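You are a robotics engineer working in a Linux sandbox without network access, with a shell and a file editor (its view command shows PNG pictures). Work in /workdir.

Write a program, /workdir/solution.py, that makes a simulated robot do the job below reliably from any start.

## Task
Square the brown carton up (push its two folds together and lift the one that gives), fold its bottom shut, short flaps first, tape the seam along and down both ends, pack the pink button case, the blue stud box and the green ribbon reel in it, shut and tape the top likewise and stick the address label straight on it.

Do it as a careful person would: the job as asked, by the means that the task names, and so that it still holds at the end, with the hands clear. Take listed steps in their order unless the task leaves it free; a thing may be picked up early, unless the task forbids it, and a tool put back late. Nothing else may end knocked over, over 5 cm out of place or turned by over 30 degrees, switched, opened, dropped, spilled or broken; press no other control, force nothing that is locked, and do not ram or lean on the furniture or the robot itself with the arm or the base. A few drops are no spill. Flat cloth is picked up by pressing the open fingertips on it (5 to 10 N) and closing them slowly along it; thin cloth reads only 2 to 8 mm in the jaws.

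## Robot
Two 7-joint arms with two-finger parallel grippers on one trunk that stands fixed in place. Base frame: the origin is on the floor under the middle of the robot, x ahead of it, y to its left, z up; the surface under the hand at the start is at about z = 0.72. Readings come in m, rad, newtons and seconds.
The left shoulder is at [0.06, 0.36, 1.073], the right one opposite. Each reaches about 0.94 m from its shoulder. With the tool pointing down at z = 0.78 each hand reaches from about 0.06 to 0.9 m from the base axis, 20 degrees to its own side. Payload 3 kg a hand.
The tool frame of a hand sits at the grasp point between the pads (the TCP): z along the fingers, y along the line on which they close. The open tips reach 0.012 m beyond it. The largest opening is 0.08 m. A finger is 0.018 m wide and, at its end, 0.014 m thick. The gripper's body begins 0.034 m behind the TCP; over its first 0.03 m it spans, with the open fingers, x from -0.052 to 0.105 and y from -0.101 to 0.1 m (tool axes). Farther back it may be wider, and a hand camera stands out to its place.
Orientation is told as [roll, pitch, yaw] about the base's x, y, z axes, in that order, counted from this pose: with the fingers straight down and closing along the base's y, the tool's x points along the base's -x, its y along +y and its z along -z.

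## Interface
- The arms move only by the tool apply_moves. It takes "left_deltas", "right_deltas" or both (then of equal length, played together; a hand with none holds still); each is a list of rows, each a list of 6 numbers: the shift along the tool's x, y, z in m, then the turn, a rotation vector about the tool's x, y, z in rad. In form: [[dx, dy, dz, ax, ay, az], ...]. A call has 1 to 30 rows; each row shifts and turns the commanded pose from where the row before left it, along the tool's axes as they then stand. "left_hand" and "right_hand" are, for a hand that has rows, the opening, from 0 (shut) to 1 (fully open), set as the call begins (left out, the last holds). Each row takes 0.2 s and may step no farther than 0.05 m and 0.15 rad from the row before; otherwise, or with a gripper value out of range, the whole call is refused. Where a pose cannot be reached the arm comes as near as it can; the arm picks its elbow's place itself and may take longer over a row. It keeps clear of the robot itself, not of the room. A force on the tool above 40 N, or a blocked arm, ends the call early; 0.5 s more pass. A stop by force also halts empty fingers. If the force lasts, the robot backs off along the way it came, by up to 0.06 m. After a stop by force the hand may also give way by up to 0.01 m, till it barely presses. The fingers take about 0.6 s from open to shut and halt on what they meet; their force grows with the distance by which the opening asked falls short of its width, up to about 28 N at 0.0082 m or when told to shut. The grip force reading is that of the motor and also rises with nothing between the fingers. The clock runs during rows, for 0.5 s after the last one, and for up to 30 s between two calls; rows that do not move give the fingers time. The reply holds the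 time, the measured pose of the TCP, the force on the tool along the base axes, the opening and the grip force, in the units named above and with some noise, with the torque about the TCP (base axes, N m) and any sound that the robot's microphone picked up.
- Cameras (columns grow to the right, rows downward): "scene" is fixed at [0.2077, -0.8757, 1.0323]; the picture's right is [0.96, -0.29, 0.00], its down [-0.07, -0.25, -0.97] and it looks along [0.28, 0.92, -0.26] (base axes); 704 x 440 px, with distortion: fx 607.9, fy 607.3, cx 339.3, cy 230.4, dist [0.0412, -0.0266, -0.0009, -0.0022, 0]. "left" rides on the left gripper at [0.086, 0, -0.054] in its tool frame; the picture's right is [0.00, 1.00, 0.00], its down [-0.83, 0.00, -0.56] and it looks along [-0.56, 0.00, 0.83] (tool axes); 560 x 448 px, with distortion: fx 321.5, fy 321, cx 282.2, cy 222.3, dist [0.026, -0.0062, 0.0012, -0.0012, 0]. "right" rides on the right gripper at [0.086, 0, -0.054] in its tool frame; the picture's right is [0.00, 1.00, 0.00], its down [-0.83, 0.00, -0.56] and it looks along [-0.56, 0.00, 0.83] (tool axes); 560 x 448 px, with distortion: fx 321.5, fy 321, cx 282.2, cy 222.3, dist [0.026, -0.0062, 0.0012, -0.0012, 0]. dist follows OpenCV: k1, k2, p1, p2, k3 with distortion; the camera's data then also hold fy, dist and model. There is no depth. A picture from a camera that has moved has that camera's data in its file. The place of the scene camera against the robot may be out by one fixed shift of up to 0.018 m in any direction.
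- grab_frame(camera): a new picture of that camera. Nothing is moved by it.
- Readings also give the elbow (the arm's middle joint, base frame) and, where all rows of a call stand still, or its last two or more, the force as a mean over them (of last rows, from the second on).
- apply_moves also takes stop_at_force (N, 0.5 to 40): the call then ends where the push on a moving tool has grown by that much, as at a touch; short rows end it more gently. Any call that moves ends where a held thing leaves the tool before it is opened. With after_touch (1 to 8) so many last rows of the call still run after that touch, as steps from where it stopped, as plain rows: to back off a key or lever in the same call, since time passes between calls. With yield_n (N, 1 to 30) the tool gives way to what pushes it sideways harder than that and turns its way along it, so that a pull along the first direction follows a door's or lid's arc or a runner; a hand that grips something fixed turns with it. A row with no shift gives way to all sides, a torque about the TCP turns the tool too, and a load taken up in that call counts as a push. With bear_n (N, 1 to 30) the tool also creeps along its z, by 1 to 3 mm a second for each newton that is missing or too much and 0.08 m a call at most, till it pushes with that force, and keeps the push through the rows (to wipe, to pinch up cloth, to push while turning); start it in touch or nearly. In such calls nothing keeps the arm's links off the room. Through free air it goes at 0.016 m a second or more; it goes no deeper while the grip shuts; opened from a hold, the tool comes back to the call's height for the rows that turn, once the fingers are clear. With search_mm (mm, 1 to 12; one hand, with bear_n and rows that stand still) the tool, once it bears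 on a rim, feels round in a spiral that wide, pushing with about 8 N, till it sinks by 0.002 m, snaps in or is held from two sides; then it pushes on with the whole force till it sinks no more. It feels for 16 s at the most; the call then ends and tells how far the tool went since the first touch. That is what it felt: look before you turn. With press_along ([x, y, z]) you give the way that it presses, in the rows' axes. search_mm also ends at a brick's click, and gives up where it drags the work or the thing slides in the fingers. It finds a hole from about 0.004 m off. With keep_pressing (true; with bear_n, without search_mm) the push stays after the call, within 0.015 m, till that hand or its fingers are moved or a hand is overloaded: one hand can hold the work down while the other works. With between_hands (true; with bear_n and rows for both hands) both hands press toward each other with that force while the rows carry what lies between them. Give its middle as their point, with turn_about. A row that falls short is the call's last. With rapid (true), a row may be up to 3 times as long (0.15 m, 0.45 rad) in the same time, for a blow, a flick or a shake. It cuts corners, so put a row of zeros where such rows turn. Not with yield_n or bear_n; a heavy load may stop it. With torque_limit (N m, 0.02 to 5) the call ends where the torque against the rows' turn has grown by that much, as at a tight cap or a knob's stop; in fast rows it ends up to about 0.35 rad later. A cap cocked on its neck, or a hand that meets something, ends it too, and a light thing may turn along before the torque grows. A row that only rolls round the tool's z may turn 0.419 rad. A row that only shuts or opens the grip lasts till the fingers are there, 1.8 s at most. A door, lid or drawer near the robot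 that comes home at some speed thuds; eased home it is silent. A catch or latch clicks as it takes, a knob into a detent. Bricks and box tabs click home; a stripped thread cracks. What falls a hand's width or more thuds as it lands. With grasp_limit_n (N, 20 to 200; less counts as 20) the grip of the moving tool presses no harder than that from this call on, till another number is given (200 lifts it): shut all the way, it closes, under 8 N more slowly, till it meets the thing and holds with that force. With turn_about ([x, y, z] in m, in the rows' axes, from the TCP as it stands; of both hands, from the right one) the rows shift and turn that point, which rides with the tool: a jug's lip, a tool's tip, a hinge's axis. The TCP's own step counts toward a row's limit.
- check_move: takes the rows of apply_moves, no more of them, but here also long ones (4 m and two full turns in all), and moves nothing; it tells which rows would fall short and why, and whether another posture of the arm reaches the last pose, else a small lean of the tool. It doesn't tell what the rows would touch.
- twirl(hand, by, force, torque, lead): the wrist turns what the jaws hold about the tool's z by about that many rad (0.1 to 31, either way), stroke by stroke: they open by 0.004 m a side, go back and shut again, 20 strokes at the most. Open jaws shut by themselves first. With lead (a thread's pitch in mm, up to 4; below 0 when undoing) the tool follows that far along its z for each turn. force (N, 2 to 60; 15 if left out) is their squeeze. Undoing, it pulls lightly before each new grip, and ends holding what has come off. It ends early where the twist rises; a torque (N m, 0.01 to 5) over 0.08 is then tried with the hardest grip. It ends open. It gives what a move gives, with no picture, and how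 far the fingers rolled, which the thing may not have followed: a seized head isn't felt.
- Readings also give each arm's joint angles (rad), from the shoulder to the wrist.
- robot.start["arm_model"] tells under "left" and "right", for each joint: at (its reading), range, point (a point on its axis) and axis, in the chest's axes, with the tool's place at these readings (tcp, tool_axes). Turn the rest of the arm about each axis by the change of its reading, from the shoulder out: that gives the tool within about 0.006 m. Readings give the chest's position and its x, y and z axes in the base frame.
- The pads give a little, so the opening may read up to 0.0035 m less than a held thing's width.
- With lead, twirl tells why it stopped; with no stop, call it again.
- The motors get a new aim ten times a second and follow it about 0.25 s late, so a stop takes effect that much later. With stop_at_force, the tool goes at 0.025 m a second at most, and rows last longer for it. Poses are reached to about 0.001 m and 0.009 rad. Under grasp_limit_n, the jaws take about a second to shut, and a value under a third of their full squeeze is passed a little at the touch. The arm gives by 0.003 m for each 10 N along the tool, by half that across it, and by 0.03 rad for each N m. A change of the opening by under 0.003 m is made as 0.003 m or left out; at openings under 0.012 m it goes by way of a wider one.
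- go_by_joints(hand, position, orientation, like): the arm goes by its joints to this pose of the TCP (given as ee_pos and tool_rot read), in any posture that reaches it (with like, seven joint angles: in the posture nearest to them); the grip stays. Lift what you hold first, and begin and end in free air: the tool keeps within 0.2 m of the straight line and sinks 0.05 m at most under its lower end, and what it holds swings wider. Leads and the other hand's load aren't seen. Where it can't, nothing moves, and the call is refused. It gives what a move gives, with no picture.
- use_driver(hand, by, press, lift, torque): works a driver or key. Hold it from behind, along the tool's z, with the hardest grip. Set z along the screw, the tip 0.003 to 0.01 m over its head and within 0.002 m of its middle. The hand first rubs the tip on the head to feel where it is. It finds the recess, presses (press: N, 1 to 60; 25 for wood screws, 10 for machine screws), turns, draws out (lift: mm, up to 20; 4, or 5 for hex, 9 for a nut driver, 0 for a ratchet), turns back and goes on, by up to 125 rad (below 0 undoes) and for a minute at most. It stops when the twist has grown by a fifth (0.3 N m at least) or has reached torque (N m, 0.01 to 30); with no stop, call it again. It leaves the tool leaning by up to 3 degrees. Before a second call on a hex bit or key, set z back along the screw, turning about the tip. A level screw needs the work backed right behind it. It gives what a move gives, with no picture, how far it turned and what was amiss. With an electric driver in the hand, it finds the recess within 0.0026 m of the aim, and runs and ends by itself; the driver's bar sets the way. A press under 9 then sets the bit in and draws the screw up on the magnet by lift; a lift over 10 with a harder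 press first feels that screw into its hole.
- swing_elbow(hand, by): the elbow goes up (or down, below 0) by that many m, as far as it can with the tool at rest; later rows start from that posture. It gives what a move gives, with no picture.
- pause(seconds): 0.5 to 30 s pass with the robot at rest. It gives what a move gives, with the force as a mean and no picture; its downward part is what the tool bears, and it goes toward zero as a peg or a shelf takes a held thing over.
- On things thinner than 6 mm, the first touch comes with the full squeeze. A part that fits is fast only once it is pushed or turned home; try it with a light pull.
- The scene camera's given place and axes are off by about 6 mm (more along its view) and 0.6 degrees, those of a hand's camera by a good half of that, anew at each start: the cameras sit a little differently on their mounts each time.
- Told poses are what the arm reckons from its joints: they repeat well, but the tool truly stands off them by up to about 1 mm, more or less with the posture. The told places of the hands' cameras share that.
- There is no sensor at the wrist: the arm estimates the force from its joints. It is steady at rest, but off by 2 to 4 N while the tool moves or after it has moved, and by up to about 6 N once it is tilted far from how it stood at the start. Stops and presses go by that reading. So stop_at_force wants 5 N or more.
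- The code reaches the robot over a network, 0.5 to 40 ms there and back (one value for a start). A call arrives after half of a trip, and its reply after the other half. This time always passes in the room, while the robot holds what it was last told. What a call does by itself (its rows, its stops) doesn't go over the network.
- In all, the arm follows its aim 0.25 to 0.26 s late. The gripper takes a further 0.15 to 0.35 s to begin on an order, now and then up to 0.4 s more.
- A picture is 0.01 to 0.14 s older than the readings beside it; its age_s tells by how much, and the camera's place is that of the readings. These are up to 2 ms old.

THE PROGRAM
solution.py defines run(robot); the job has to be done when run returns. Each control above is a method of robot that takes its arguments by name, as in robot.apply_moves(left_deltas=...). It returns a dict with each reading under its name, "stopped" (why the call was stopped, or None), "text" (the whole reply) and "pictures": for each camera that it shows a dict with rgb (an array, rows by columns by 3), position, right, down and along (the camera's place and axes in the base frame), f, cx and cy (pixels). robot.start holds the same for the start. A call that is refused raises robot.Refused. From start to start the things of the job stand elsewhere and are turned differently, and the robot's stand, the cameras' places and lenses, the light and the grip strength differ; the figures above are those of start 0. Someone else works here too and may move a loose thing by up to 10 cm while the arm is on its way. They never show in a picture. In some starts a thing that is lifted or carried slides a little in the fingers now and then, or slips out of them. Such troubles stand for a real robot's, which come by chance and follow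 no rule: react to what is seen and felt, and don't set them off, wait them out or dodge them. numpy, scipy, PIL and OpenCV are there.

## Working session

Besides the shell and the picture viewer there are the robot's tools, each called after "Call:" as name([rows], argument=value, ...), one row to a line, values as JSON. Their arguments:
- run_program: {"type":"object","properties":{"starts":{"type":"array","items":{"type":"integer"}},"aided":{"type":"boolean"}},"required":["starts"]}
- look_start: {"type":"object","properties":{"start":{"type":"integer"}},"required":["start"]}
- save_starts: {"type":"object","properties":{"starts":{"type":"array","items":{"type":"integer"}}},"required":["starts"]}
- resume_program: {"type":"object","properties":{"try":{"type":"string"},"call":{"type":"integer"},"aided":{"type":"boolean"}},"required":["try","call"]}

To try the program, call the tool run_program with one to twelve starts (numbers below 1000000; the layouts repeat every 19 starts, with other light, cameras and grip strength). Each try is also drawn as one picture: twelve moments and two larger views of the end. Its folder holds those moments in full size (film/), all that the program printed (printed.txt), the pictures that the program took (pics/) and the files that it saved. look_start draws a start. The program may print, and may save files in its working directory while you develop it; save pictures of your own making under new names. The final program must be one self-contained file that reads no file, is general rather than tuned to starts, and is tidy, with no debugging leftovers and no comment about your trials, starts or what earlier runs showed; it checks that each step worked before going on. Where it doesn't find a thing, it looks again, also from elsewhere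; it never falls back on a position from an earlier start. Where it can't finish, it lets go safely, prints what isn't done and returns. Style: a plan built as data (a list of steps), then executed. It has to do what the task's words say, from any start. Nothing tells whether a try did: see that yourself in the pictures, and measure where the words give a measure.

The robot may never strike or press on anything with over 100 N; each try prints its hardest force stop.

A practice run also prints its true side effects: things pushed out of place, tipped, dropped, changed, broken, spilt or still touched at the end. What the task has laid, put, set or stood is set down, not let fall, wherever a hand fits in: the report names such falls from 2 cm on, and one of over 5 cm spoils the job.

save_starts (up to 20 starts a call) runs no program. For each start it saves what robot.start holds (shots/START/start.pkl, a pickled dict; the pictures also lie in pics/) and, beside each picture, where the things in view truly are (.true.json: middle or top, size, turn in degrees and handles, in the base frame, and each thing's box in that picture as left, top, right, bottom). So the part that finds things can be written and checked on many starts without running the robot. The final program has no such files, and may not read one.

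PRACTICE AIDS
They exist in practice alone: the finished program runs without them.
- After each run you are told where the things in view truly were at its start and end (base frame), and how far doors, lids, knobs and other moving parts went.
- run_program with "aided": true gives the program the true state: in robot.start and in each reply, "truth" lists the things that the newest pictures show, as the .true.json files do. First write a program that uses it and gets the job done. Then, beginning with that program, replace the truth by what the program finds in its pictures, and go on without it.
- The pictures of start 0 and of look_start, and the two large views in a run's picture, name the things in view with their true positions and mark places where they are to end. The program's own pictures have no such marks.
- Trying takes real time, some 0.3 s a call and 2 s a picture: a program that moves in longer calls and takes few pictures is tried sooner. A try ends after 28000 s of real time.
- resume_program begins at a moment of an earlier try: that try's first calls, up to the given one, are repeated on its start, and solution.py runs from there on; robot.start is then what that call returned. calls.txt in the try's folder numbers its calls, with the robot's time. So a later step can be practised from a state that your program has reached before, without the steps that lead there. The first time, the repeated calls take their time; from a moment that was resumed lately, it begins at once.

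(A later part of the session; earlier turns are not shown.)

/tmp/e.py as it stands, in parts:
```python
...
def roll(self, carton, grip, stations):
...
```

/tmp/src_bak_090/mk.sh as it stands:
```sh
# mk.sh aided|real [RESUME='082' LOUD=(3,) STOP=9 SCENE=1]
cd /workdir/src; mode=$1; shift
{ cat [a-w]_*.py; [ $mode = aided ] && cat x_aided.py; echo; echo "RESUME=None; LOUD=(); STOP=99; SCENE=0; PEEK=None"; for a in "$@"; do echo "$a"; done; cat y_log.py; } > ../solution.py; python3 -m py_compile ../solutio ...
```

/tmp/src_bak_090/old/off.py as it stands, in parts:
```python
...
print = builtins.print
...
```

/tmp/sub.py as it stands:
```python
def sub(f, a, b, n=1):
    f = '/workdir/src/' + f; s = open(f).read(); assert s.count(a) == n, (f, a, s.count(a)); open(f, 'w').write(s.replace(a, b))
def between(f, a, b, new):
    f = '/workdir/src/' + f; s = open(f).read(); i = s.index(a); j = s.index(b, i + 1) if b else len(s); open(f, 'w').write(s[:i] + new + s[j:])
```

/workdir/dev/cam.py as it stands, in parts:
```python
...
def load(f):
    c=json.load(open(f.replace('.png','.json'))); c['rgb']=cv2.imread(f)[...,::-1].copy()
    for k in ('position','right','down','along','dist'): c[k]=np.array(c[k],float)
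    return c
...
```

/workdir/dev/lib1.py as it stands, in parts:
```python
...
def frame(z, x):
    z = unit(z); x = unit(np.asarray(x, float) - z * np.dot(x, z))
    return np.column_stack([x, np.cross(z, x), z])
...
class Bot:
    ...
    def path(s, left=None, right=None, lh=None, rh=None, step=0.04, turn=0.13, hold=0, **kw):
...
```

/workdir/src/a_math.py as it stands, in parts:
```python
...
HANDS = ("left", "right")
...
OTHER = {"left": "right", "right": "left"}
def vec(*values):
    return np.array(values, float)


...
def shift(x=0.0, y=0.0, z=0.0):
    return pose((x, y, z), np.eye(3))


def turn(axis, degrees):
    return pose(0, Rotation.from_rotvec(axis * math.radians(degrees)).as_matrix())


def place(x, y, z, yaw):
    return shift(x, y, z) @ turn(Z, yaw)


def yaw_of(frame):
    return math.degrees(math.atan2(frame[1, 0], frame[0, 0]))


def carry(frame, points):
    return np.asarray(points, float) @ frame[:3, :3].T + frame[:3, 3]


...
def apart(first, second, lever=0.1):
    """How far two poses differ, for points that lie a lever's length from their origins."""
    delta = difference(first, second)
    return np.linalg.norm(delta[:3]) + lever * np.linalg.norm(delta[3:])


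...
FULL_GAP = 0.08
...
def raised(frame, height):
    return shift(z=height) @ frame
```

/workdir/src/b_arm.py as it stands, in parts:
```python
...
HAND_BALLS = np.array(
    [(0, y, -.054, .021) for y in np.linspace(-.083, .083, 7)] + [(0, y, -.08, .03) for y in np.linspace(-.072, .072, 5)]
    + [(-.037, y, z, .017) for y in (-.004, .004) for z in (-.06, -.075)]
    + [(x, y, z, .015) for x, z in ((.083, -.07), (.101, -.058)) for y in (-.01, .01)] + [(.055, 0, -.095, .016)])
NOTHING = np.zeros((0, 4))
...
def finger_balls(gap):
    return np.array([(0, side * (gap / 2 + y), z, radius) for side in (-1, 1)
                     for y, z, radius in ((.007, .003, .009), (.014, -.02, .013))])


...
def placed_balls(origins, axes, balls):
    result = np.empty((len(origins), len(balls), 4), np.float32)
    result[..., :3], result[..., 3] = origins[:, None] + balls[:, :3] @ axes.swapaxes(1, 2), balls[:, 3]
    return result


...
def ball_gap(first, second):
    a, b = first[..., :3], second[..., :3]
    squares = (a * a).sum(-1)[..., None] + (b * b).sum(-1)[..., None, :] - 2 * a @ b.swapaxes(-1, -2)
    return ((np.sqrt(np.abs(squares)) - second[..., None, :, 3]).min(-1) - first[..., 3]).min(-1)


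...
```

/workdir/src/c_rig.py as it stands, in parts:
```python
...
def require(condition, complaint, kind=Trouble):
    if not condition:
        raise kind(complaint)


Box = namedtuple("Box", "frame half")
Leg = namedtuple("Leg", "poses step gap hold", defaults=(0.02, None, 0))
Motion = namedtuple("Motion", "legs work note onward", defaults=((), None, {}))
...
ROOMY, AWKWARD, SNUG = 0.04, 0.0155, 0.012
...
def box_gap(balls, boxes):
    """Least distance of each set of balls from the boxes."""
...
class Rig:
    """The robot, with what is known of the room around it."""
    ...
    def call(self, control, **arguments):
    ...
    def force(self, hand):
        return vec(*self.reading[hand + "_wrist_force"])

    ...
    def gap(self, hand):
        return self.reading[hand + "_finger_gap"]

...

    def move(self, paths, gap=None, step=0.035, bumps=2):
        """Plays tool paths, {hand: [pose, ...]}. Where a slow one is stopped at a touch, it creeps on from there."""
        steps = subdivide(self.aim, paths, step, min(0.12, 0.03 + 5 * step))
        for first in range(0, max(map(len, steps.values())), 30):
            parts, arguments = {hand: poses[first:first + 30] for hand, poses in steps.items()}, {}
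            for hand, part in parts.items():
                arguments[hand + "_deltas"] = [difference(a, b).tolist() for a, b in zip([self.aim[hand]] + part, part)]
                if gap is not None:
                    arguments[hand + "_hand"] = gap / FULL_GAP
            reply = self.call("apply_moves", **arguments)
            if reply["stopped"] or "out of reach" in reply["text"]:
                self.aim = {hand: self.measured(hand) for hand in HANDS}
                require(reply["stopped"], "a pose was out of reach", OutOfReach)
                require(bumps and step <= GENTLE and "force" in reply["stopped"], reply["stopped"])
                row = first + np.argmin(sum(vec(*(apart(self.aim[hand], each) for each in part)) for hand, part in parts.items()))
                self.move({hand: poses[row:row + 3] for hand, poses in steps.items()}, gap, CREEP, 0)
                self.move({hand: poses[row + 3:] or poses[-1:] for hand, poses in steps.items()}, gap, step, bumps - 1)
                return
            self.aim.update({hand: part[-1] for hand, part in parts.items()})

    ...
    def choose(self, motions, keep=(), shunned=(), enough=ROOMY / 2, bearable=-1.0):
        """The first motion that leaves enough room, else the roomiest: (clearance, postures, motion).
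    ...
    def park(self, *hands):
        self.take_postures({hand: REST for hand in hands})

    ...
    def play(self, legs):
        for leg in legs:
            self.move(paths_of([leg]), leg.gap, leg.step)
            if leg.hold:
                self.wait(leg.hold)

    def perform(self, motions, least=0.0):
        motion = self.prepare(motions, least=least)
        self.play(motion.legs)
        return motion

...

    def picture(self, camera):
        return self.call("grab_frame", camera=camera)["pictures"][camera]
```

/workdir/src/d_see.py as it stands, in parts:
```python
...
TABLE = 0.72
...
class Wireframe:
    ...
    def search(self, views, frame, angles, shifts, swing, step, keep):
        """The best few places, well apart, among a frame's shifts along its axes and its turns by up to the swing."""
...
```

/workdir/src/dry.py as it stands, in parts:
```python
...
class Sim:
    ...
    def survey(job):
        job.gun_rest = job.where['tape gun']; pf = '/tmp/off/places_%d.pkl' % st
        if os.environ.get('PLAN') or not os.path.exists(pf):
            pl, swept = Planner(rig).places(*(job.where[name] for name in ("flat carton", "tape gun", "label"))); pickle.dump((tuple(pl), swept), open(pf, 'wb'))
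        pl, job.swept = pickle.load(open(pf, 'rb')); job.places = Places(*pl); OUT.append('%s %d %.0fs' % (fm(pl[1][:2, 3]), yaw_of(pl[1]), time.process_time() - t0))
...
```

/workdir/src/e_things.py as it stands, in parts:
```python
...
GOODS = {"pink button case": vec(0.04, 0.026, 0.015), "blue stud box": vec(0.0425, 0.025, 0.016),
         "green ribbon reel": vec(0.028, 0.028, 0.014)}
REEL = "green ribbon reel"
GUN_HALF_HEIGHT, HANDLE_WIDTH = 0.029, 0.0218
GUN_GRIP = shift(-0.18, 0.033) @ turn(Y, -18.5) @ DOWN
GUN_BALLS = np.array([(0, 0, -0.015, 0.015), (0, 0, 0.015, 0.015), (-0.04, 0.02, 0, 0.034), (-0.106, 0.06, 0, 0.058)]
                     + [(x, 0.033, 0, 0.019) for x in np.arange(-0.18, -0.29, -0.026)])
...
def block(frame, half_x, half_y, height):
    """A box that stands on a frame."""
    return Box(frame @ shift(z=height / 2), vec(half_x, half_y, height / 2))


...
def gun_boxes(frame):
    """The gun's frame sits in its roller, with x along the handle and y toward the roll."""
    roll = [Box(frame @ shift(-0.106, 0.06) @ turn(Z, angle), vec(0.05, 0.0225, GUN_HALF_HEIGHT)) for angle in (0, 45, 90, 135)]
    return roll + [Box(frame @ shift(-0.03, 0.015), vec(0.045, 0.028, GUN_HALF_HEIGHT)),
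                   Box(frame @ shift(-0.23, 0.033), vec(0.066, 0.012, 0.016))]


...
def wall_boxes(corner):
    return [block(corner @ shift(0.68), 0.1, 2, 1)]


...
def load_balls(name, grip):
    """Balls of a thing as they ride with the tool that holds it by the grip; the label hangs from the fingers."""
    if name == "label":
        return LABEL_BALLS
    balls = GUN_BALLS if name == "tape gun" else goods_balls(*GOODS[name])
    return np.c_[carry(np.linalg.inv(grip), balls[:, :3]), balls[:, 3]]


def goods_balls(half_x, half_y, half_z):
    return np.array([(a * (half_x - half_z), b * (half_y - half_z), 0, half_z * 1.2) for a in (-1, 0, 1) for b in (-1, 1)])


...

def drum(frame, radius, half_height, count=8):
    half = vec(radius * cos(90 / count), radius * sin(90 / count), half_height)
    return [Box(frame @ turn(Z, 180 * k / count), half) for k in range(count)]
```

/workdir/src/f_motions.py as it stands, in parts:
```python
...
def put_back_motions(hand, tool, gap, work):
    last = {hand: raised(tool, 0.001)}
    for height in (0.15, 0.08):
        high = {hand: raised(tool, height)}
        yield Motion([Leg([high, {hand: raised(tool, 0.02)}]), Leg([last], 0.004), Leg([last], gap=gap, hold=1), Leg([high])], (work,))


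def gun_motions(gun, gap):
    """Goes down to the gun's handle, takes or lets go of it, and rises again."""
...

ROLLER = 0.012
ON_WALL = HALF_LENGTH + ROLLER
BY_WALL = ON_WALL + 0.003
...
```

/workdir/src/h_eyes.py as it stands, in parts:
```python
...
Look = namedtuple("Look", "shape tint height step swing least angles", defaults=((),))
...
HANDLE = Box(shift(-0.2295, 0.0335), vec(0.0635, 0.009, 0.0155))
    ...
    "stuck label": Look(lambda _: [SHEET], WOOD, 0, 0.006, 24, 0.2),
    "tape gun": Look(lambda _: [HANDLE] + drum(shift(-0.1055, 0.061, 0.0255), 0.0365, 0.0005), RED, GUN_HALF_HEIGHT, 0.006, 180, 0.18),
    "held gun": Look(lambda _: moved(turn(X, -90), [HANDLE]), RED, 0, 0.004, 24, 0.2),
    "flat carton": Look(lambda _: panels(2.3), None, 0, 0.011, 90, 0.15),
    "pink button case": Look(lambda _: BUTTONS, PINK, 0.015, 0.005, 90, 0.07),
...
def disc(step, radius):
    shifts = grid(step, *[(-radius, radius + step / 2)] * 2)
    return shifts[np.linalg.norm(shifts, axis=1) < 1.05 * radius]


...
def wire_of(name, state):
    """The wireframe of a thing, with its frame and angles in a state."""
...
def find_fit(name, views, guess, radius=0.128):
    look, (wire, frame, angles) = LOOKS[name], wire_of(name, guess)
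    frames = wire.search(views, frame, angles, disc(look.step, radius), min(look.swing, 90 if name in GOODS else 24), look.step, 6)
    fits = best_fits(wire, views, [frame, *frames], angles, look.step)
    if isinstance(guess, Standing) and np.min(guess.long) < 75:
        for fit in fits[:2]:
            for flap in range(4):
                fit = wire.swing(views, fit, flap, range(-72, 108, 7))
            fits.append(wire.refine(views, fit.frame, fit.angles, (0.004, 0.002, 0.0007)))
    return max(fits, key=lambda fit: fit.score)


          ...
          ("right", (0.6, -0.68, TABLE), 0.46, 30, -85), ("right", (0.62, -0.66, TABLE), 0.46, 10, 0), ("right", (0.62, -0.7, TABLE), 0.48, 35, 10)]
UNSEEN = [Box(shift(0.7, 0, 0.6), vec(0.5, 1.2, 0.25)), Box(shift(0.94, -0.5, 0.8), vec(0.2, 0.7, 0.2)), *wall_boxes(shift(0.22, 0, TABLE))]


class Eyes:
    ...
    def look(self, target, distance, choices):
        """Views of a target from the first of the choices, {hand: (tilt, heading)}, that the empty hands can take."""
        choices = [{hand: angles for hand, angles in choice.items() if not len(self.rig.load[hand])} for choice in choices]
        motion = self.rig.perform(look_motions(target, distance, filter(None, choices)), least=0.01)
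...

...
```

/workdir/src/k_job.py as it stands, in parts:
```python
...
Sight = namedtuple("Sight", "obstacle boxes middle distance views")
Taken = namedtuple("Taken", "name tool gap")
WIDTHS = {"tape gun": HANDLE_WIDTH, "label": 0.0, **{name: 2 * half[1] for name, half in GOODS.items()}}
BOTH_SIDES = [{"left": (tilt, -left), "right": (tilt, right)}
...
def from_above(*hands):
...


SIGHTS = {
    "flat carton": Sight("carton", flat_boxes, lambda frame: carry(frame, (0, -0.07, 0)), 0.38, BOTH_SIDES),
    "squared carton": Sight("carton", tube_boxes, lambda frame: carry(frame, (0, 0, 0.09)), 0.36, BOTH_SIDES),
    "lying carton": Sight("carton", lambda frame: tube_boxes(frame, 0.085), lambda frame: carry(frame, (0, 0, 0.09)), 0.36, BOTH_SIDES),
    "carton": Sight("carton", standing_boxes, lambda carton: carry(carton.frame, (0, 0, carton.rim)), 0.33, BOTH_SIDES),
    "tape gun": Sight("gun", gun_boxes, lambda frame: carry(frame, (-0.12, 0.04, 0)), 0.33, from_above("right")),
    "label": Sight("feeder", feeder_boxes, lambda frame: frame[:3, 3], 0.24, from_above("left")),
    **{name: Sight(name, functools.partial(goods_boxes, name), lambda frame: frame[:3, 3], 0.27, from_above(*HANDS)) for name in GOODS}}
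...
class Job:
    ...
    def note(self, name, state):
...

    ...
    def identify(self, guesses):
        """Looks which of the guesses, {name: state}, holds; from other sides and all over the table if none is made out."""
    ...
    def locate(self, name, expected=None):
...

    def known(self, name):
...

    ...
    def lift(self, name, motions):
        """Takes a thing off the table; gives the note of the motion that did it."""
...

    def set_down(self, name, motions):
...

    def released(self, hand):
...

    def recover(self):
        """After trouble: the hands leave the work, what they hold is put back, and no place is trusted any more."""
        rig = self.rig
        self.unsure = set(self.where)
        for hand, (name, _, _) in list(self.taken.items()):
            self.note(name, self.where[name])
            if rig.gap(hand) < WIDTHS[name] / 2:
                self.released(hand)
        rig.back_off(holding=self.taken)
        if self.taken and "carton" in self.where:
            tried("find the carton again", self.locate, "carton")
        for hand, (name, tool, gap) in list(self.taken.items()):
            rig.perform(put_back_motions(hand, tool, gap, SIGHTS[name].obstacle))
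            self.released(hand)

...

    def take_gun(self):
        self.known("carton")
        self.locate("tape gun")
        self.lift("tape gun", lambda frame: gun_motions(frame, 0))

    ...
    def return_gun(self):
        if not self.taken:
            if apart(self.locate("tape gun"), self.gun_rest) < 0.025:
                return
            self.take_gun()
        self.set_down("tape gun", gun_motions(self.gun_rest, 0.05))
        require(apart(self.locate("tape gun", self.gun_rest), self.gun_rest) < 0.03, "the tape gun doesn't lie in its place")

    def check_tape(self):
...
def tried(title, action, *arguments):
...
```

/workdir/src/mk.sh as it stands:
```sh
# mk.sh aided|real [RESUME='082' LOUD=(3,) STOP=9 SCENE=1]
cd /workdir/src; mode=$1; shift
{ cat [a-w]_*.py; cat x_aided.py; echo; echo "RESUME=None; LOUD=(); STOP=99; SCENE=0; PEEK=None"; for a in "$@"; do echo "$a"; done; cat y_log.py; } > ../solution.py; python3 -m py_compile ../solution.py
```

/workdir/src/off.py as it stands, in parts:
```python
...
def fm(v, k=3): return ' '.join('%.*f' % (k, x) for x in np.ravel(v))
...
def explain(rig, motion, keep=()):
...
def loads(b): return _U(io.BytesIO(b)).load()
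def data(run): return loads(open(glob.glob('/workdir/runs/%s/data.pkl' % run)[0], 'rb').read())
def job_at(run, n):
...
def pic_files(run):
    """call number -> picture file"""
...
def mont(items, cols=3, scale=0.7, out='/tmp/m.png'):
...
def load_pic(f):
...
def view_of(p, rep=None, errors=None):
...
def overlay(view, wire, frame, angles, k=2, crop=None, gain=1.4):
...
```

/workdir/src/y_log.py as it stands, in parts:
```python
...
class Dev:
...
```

View /tmp/m.png

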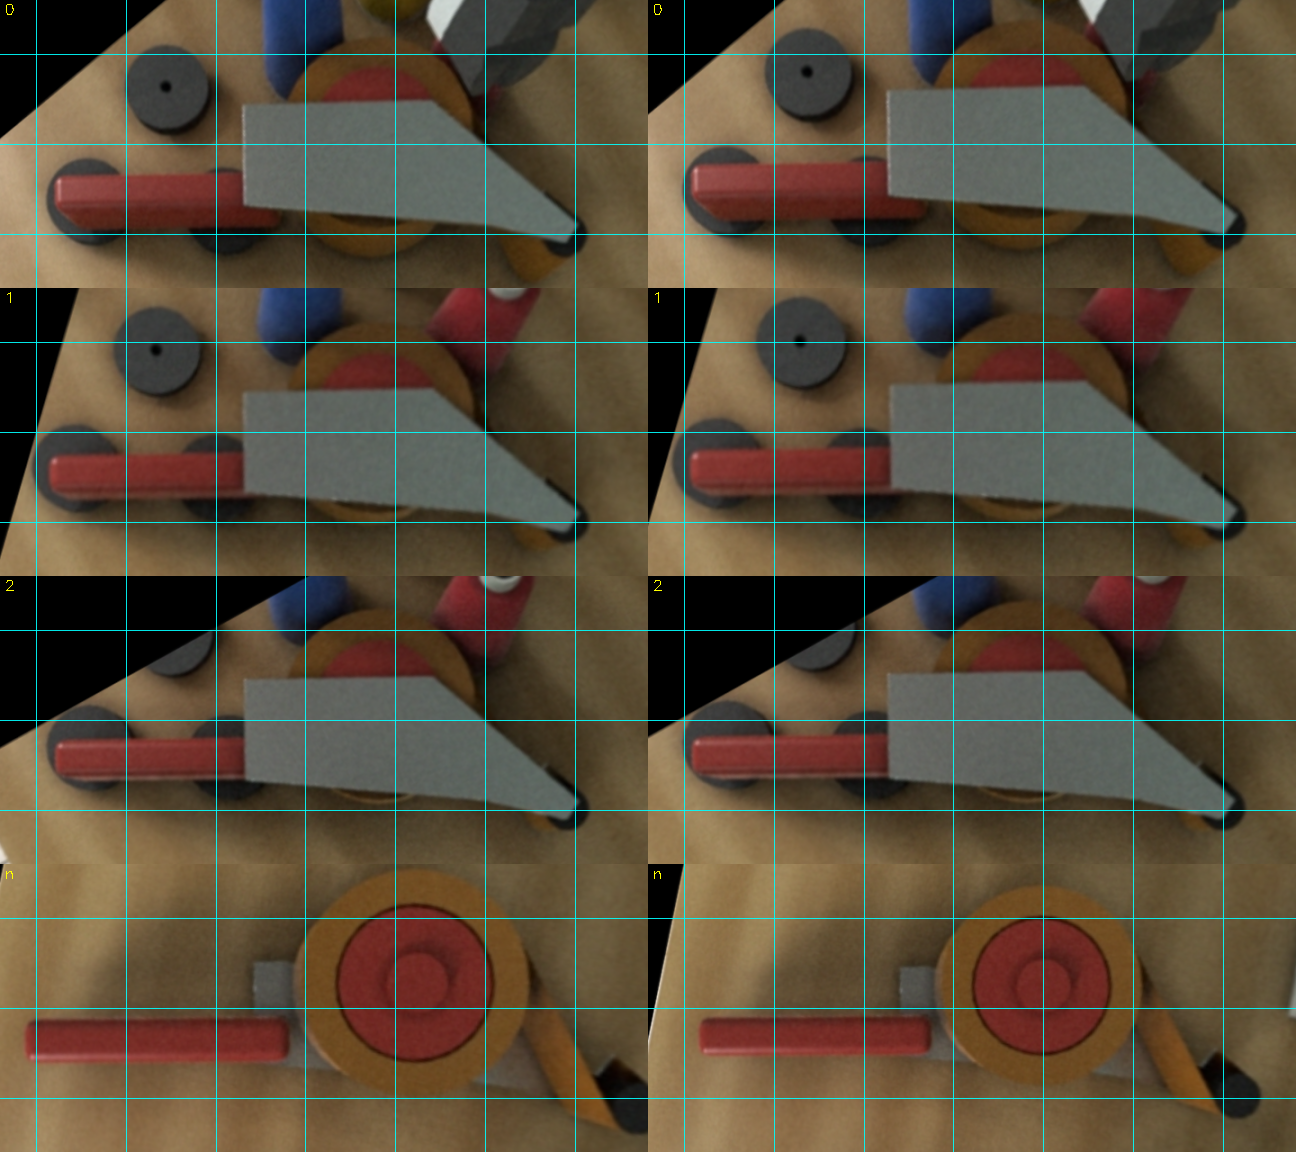

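```bash
cd /workdir/src; mkdir -p /workdir/bak; cp -r /workdir/src /workdir/bak/src_111; cat > /tmp/ed.py <<'E'
exec(open('/tmp/sub.py').read())
sub('e_things.py', '''    return [block(corner @ shift(0.68), 0.1, 2, 1)]
''', '''    """The wall behind the table, and the door beside it."""
    return [block(corner @ shift(0.665), 0.1, 2, 1), block(corner @ shift(0.58, 0.55), 0.11, 0.5, 1)]
''')
sub('h_eyes.py', '''UNSEEN = [Box(shift(0.7, 0, 0.6), vec(0.5, 1.2, 0.25)), Box(shift(0.94, -0.5, 0.8), vec(0.2, 0.7, 0.2)), *wall_boxes(shift(0.22, 0, TABLE))]''',
 '''UNSEEN = [Box(shift(0.7, 0, 0.6), vec(0.5, 1.2, 0.25)), Box(shift(0.94, -0.5, 0.8), vec(0.2, 0.7, 0.2)),
          *wall_boxes(shift(0.235, 0.2, TABLE))]''')
sub('e_things.py', '''GUN_BALLS =''', '''HEAD_GRIP = shift(-0.108, 0.028, -0.002) @ turn(Z, 10) @ turn(X, -90) @ turn(Z, 180)
OVERTURNED = shift(-0.016, 0.066) @ turn(X, 180)
GUN_BALLS =''')
sub('e_things.py', '''    balls = GUN_BALLS if name == "tape gun" else goods_balls(*GOODS[name])''', '''    balls = goods_balls(*GOODS[name]) if name in GOODS else GUN_BALLS''')
sub('e_things.py', '''def drum(frame''', '''def outline(corners, z):
    """Thin boxes along the sides of a level polygon."""
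    sides = zip(corners, np.roll(corners, -1, 0) - corners)
    return [Box(place(*(start + side / 2), z, math.degrees(math.atan2(*side[::-1]))), vec(math.hypot(*side) / 2, 0.0004, 0.0004))
            for start, side in sides]


def drum(frame''')
sub('h_eyes.py', '''SHEET =''', '''PLATE = outline(vec((-0.18, 0.021), (-0.18, 0.076), (-0.075, 0.0775), (0.007, 0.006), (0.001, -0.003), (-0.046, 0.0075)), -0.028)
SHEET =''')
sub('h_eyes.py', '''RED, GUN_HALF_HEIGHT, 0.006, 180, 0.18),
''', '''RED, GUN_HALF_HEIGHT, 0.006, 180, 0.18),
    "overturned gun": Look(lambda _: [HANDLE] + PLATE, None, GUN_HALF_HEIGHT, 0.007, 180, 0.3),
''')
sub('h_eyes.py', '''    frames = wire.search(views, frame, angles, disc(look.step, radius), min(look.swing, 90 if name in GOODS else 24), look.step, 6)
''', '''    swing = 24 if name in ("label", "tape gun", "flat carton") else look.swing
    frames = wire.search(views, frame, angles, disc(look.step, radius), swing, look.step, 6)
''')
E
python3 /tmp/ed.py
cat > /tmp/a.py <<'E'
exec(open('/workdir/src/off.py').read())
run='111_start74'; D = data(run); P = pic_files(run); job = job_at(run, 593); E = job.eyes.errors; g = job.where['tape gun']
ims = []
for calls in ((599,), (625,), (625, 628), (625, 628, 631), (666,), (669,), (673,), (676,)):
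    V = [view_of(load_pic(P[n]), D['reps'][n], E) for n in calls]; t = time.time()
    f = find_fit('overturned gun', V, g @ OVERTURNED); t = time.time() - t; n = find_fit('tape gun', V, g)
    print(calls, 'over %.2f/%.2f' % (f.support, f.score), fm(f.frame[:3, 3], 4), '%.1f' % yaw_of(f.frame), '%.1fs' % t, 'normal %.2f/%.2f' % (n.support, n.score))
    ims.append((calls, overlay(V[-1], wire_of('overturned gun', g)[0], f.frame, vec(), 1)))
mont(ims, cols=4, scale=0.7)
# hands against each other
for name, grip in (('normal', GUN_GRIP), ('plate', OVERTURNED @ GUN_GRIP)):
    B = lambda T, gap: placed_balls(T[None, :3, 3], T[None, :3, :3], np.vstack([HAND_BALLS, finger_balls(gap), [(0, 0, -.132, .046), (0, 0, -.2, .056)]]))
    print(name, [round(1000 * ball_gap(B(grip, a), B(HEAD_GRIP, b))[0]) for a, b in ((0.022, 0.08), (0.05, 0.055))])
print(HEAD_GRIP)
E
python3 /tmp/a.py
```

```text
(599,) over 0.19/0.16 0.2466 -0.5230 0.7490 -173.9 2.2s normal 0.46/0.30
(625,) over 0.40/0.57 0.5688 -0.4932 0.7490 28.1 2.8s normal 0.17/0.06
(625, 628) over 0.41/1.22 0.5690 -0.4931 0.7490 28.1 4.1s normal 0.15/0.09
(625, 628, 631) over 0.40/1.82 0.5693 -0.4929 0.7490 28.1 5.6s normal 0.15/0.12
(666,) over 0.40/0.58 0.5689 -0.4935 0.7490 28.2 2.2s normal 0.19/0.07
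(669,) over 0.38/0.47 0.5676 -0.4925 0.7490 28.4 2.1s normal 0.10/-0.00
(673,) over 0.41/0.64 0.5686 -0.4930 0.7490 28.2 2.1s normal 0.19/0.08
(676,) over 0.38/0.47 0.5667 -0.4926 0.7490 28.5 2.0s normal 0.11/0.01
normal [7, 7]
plate [6, 6]
[[-0.9848 -0.     -0.1736 -0.108 ]
 [-0.1736 -0.      0.9848  0.028 ]
 [-0.      1.      0.     -0.002 ]
 [ 0.      0.      0.      1.    ]]
```

View /tmp/m.png

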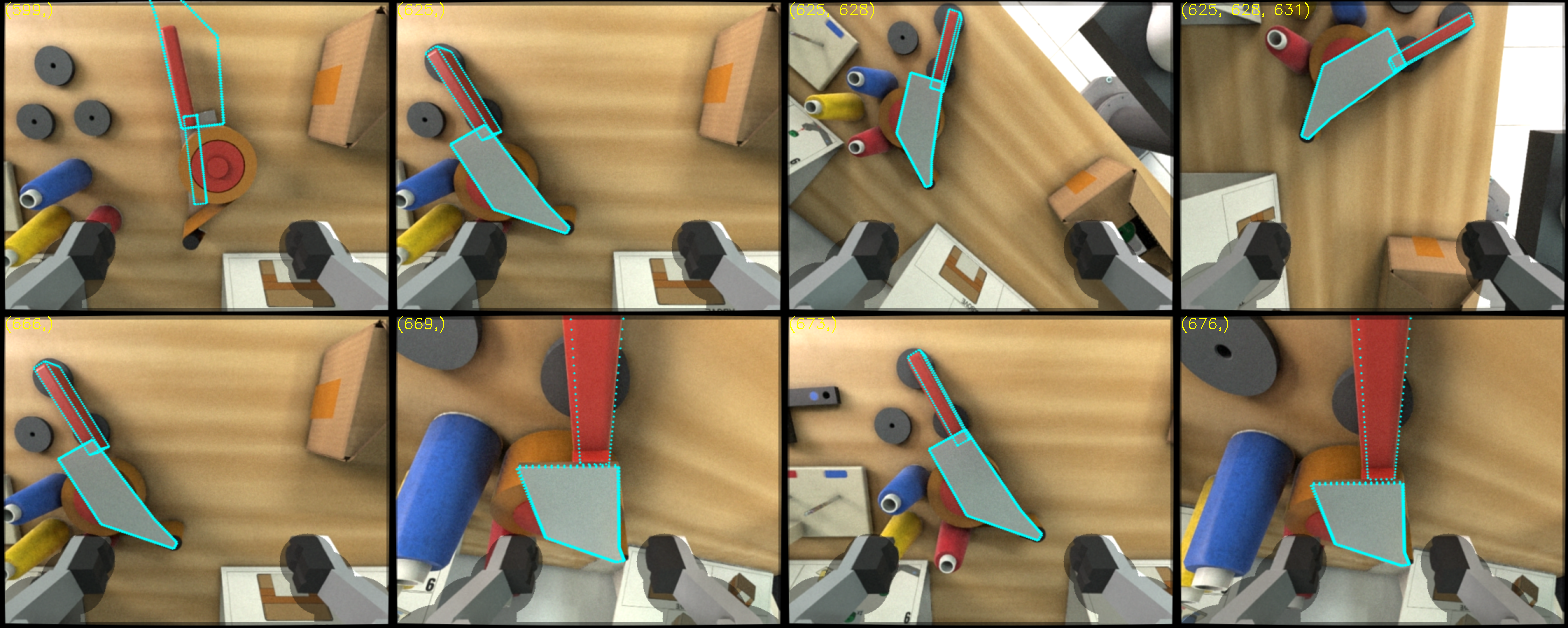

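```bash
cd /workdir/src; grep -h "find [0-9]* tape" ../runs/1[01]*/log.txt | awk '{print $4}' | sort | uniq -c | head -12; grep -h "confirm [0-9]* tape" ../runs/1[01]*/log.txt | head; cat > /tmp/a.py <<'E'
exec(open('/workdir/src/off.py').read())
B = lambda T, gap: placed_balls(T[None, :3, 3], T[None, :3, :3], np.vstack([HAND_BALLS, finger_balls(gap), [(0, 0, -.132, .046), (0, 0, -.2, .056)]]))
strand = np.array([(*(vec(-0.055, 0.045) * (1 - k) + vec(-0.015, -0.017) * k), z, 0) for k in np.linspace(0, 1, 8) for z in (-.024, 0, .024)])[None]
for spin in (180, 0):
  for x in (-0.108, -0.1):
    for tilt in (-30, -20, -10, 0, 10, 20, 30):
        H = shift(x, 0.028, -0.002) @ turn(Z, tilt) @ turn(X, -90) @ turn(Z, spin)
        print(spin, x, tilt, [round(1000 * ball_gap(B(grip, a), B(H, b))[0]) for grip in (GUN_GRIP, OVERTURNED @ GUN_GRIP) for a, b in ((0.022, 0.08), (0.04, 0.055))], 'tape', round(1000 * ball_gap(B(H, 0.08), strand)[0]),
          'gun', round(1000 * box_gap(B(H, 0.08)[:, :len(HAND_BALLS)], gun_boxes(np.eye(4)))[0]))
D = data('111_start74')['reps']
for n in range(686, 696): r = D[n]; print(n, r['control'], fm(r['right_wrist_force'], 1), fm(r['right_wrist_torque'], 2), fm(r['right_tool_rot'], 2))
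E
python3 /tmp/a.py
```

```text
      1 s0.00/-0.15
      1 s0.01/-0.07
      1 s0.01/-0.14
      2 s0.01/-0.19
      1 s0.02/-0.07
      1 s0.15/0.09
      1 s0.15/0.12
      1 s0.17/0.06
      1 s0.18/0.07
      1 s0.19/0.07
      1 s0.19/0.08
      2 s0.40/0.25
   confirm 669 tape s0.10/0.00 off -31 -86 -19.6  NONE 
   confirm 676 tape s0.09/-0.01 off 31 1 0.2  NONE 
180 -0.108 -30 [-2, -2, -14, -11] tape 48 gun -22
180 -0.108 -20 [3, -1, -8, -15] tape 49 gun -2
180 -0.108 -10 [8, 4, -2, -8] tape 49 gun 8
180 -0.108 0 [8, 8, 4, 3] tape 38 gun 2
180 -0.108 10 [7, 7, 6, 6] tape 26 gun -5
180 -0.108 20 [11, 11, 15, 15] tape 14 gun -14
180 -0.108 30 [22, 22, 29, 29] tape 4 gun -25
180 -0.1 -30 [-5, -3, -20, -15] tape 41 gun -22
180 -0.1 -20 [-2, -7, -14, -17] tape 42 gun -2
180 -0.1 -10 [4, 0, -6, -13] tape 42 gun 8
180 -0.1 0 [8, 6, 6, 2] tape 32 gun 2
180 -0.1 10 [8, 8, 10, 10] tape 19 gun -5
180 -0.1 20 [14, 14, 20, 20] tape 8 gun -14
180 -0.1 30 [26, 26, 35, 35] tape -4 gun -25
0 -0.108 -30 [-3, -11, 6, 2] tape 48 gun 8
0 -0.108 -20 [7, 1, 18, 12] tape 33 gun 10
0 -0.108 -10 [18, 13, 29, 25] tape 16 gun 14
0 -0.108 0 [30, 24, 41, 36] tape 2 gun 2
0 -0.108 10 [34, 36, 48, 49] tape -3 gun -16
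0 -0.108 20 [34, 40, 48, 52] tape -1 gun -23
0 -0.108 30 [33, 39, 47, 51] tape -6 gun -31
0 -0.1 -30 [1, -5, 10, 9] tape 41 gun 7
0 -0.1 -20 [13, 6, 24, 19] tape 31 gun 11
0 -0.1 -10 [24, 19, 36, 31] tape 16 gun 14
0 -0.1 0 [36, 31, 48, 43] tape 7 gun 2
0 -0.1 10 [42, 43, 56, 56] tape 0 gun -16
0 -0.1 20 [41, 47, 55, 59] tape 5 gun -19
0 -0.1 30 [41, 46, 55, 59] tape -2 gun -23
686 pause 0.3 -1.4 1.2 0.23 -0.06 0.23 0.00 -0.32 0.49
687 apply_moves 3.0 -1.7 -3.3 0.01 0.50 -0.02 0.00 -0.32 0.49
688 go_by_joints 2.6 -1.9 -2.7 0.12 0.47 -0.03 0.00 -0.32 0.49
689 go_by_joints 2.2 -1.5 -3.4 0.17 0.50 -0.12 0.00 -0.32 0.49
690 go_by_joints 2.2 -1.4 -3.2 -0.24 0.45 0.02 -0.34 -0.54 0.99
691 go_by_joints 1.9 -0.3 -2.9 -0.27 0.31 0.27 -0.62 -0.86 1.72
692 go_by_joints 2.5 -1.0 -3.5 0.17 0.39 0.04 0.14 0.04 0.50
693 go_by_joints -0.3 0.7 -3.4 0.35 -0.31 0.16 -0.29 1.23 -0.39
694 apply_moves -0.2 1.4 -3.6 0.25 -0.32 0.15 -0.33 1.23 -0.42
695 grab_frame -0.2 1.4 -3.6 0.25 -0.32 0.15 -0.33 1.23 -0.42
```

```bash
cd /workdir/src; cat > /tmp/ed.py <<'E'
exec(open('/tmp/sub.py').read())
sub('e_things.py', '''HEAD_GRIP = shift(-0.108, 0.028, -0.002) @ turn(Z, 10) @ turn(X, -90) @ turn(Z, 180)''', '''HEAD_GRIP = shift(-0.105, 0.028, -0.002) @ turn(Z, -13) @ turn(X, -90)''')
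sub('e_things.py', '''GUN_HALF_HEIGHT, HANDLE_WIDTH = 0.029, 0.0218''', '''GUN_HALF_HEIGHT, HANDLE_WIDTH, HEAD_WIDTH = 0.029, 0.0218, 0.054''')
sub('f_motions.py', '''ROLLER = 0.012
''', '''def meeting_motions(giver, grips):
    """The hands lean toward each other in the air, for the gun to go from one to the other; the note gives their poses then."""
    taker, spin = OTHER[giver], 0 if grips["right"][2, 2] < 0 else 180
    for yaw, y, z, lean in itertools.product((0, 25, -25), (-0.2, -0.05), (1.06, 1.14), (40, 25)):
        gun = place(0.48, y, z, 180 + yaw) @ turn(X, -lean) @ turn(Y, spin) @ shift(*-HEAD_GRIP[:3, 3])
        tools = {hand: gun @ grip for hand, grip in grips.items()}
        back = {hand: tool @ shift(z=-0.09) for hand, tool in tools.items()}
        yield Motion([Leg([tools | {taker: back[taker]}])], (), tools, {taker: [tools[taker]], giver: [back[giver]]})


def grasp_legs(hand, tool, gap):
    return [Leg([{hand: tool @ shift(z=-0.06)}], gap=gap), Leg([{hand: tool}], 0.006), Leg([{hand: tool}], gap=0, hold=1)]


def release_legs(hand, tool, gap):
    return [Leg([{hand: tool}], gap=min(gap, FULL_GAP), hold=1), Leg([{hand: tool @ shift(z=-0.09)}], 0.01)]


ROLLER = 0.012
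''')
sub('k_job.py', '''WIDTHS = {"tape gun": HANDLE_WIDTH, "label": 0.0,''', '''GUN_POSES = ("tape gun", "overturned gun")
WIDTHS = {**dict.fromkeys(GUN_POSES, HANDLE_WIDTH), "label": 0.0,''')
sub('k_job.py', '''    "tape gun": Sight("gun", gun_boxes, lambda frame: carry(frame, (-0.12, 0.04, 0)), 0.33, from_above("right")),
''', '''    **dict.fromkeys(GUN_POSES, Sight("gun", gun_boxes, lambda frame: carry(frame, (-0.12, 0.04, 0)), 0.33, from_above("right"))),
''')
sub('k_job.py', '''            rig.perform(put_back_motions(hand, tool, gap, SIGHTS[name].obstacle))
''', '''            if not tried(f"put the {name} back", rig.perform, put_back_motions(hand, tool, gap, SIGHTS[name].obstacle), -0.015):
                rig.put_down(hand)
''')
sub('k_job.py', '''    def take_gun(self):
        self.known("carton")
        self.locate("tape gun")
''', '''    def pass_gun(self, giver, grips, width):
        """Gives the gun to the other hand, which takes it where it is that wide."""
        rig, taker = self.rig, OTHER[giver]
        tools = rig.perform(meeting_motions(giver, grips)).note
        rig.play(grasp_legs(taker, tools[taker], width + 0.025))
        leaver = giver if abs(rig.gap(taker) - width) < 0.005 else taker
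        rig.play(release_legs(leaver, tools[leaver], rig.gap(leaver) + 0.022))
        require(leaver == giver, "the tape gun is not between the fingers")
        self.released(giver)
        self.taken[taker] = Taken("tape gun", self.gun_rest @ grips[taker], width + 0.025)
        rig.load[taker] = load_balls("tape gun", grips[taker])

    def lay_gun(self):
        self.set_down("tape gun", gun_motions(self.gun_rest, 0.05))
        require(apart(self.locate("tape gun", self.gun_rest), self.gun_rest) < 0.03, "the tape gun doesn't lie in its place")

    def find_gun(self):
        """Locates the gun. If it has fallen on its other side, the left hand helps to turn it over and it is laid in its place."""
        frame = self.where["tape gun"]
        if self.identify({"tape gun": frame, "overturned gun": frame @ OVERTURNED}) == "overturned gun":
            self.lift("overturned gun", lambda gun: gun_motions(gun @ OVERTURNED, 0))
            self.pass_gun("right", {"left": HEAD_GRIP, "right": OVERTURNED @ GUN_GRIP}, HEAD_WIDTH)
            self.pass_gun("left", {"left": HEAD_GRIP, "right": GUN_GRIP}, HANDLE_WIDTH)
            self.lay_gun()
        return self.where["tape gun"]

    def take_gun(self):
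        self.known("carton")
        self.find_gun()
''')
sub('k_job.py', '''            if apart(self.locate("tape gun"), self.gun_rest) < 0.025:
                return
            self.take_gun()
        self.set_down("tape gun", gun_motions(self.gun_rest, 0.05))
        require(apart(self.locate("tape gun", self.gun_rest), self.gun_rest) < 0.03, "the tape gun doesn't lie in its place")
''', '''            if apart(self.find_gun(), self.gun_rest) < 0.025:
                return
            self.take_gun()
        self.lay_gun()
''')
sub('c_rig.py', '''    def move(self, paths, gap=None, step=0.035, bumps=2):''', '''    def move(self, paths, gap=None, step=0.035, bumps=2, **options):''')
sub('c_rig.py', '''reply = self.call("apply_moves", **arguments)''', '''reply = self.call("apply_moves", **arguments, **options)''')
sub('c_rig.py', '''    def picture(self, camera):''', '''    def put_down(self, hand):
        """Lowers what a hand holds onto whatever is under it, and lets go."""
        with contextlib.suppress(Trouble):
            self.move({hand: [raised(self.aim[hand], TABLE - self.aim[hand][2, 3])]}, step=0.01, stop_at_force=8)
        tool = self.aim[hand]
        self.play([Leg([{hand: tool}], gap=FULL_GAP, hold=1), Leg([{hand: tool @ shift(z=-0.05)}, {hand: raised(tool, 0.15)}], 0.01)])

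    def picture(self, camera):''')
E
python3 /tmp/ed.py
cat > /tmp/a.py <<'E'
exec(open('/workdir/src/off.py').read())
for run in sorted(glob.glob('/workdir/runs/111_*'))[:12:2]:
    run = os.path.basename(run); S = pickle.load(open('/workdir/runs/%s/states.pkl' % run, 'rb'))
    n = [k for k in S if loads(S[k][1])['index'] == 7][0]; job = job_at(run, n); rig = job.rig; rig.obstacles['wall'] = wall_boxes(job.eyes.table); del rig.obstacles['gun']
    out = []
    for giver, g in (('right', OVERTURNED @ GUN_GRIP), ('left', GUN_GRIP)):
        grips = {'left': HEAD_GRIP, 'right': g}; rig.load = {giver: load_balls('tape gun', grips[giver]), OTHER[giver]: NOTHING}; t = time.time()
        rig.reading[giver + '_finger_gap'] = 0.022 if giver == 'right' else 0.054
        room, goals, m = rig.choose(meeting_motions(giver, grips), bearable=SNUG)
        out.append('%d %s %s %.1fs' % (1000 * room, fm(m.note['left'][:3, 3], 2), explain(rig, m), time.time() - t))
        for h in HANDS: rig.reading[h + '_joint angles'] = goals[h]
    print(run, out)
E
python3 /tmp/a.py
```

```text
111_start55 ['25 0.48 -0.20 1.14 25 arms @0%; 85 r:own @28% 0.4s', '51 0.48 -0.20 1.06 51 arms @0%; 86 l:carton b63 @0% 0.2s']
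111_start58 ['25 0.48 -0.20 1.14 25 arms @0%; 65 r:stand b13 @71% 0.4s', '51 0.48 -0.20 1.06 51 arms @0%; 71 l:carton b63 @0% 0.2s']
111_start61 ['25 0.48 -0.20 1.14 25 arms @0%; 85 r:own @28% 0.4s', '51 0.48 -0.20 1.06 51 arms @0%; 70 l:carton b63 @0% 0.2s']
111_start65 ['25 0.48 -0.20 1.14 25 arms @0%; 85 r:own @28% 0.4s', '51 0.48 -0.20 1.06 51 arms @0%; 90 l:carton b63 @0% 0.2s']
111_start69 ['25 0.48 -0.20 1.14 25 arms @0%; 85 r:own @28% 0.4s', '51 0.48 -0.20 1.06 51 arms @0%; 51 l:carton b63 @0% 0.3s']
111_start74 ['25 0.48 -0.20 1.14 25 arms @0%; 85 r:own @28% 0.4s', '51 0.48 -0.20 1.06 51 arms @0%; 83 l:carton b63 @0% 0.2s']
```

```bash
cd /workdir/src; cat > /tmp/e.py <<'E'
def experiment(job):
    rig = job.rig; Dev.step = 0
    job.survey(); rest = job.gun_rest; print('rest', fm(rest[:3, 3]), yaw_of(rest))
    _play = Rig.play
    def play(self, legs):
        for leg in legs:
            _play(self, [leg])
            if Dev.loud and leg.hold: self.picture('scene'); print('   F', Dev.n, [(fm(self.force(h), 1), self.gap(h)) for h in HANDS])
    Rig.play = play
    job.locate("tape gun"); job.lift("tape gun", lambda frame: gun_motions(frame, 0)); Dev.loud = True
    job.pass_gun("right", {"left": HEAD_GRIP, "right": GUN_GRIP}, HEAD_WIDTH)
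    job.pass_gun("left", {"left": HEAD_GRIP, "right": OVERTURNED @ GUN_GRIP}, HANDLE_WIDTH)
    job.set_down("tape gun", gun_motions(rest @ place(0.0, -0.02, 0, 8), 0.05)); job.note("tape gun", rest)
    print('== overturned', Dev.n); Dev.loud = False; rig.park(*HANDS); Dev.loud = True
    job.find_gun(); print('== upright', Dev.n)
    job.lift("tape gun", lambda frame: gun_motions(frame, 0)); rig.put_down('right'); job.released('right'); job.note('tape gun', rest); job.locate('tape gun')
E
bash mk.sh real "$(cat /tmp/e.py)"
```

```text
(no output)
```

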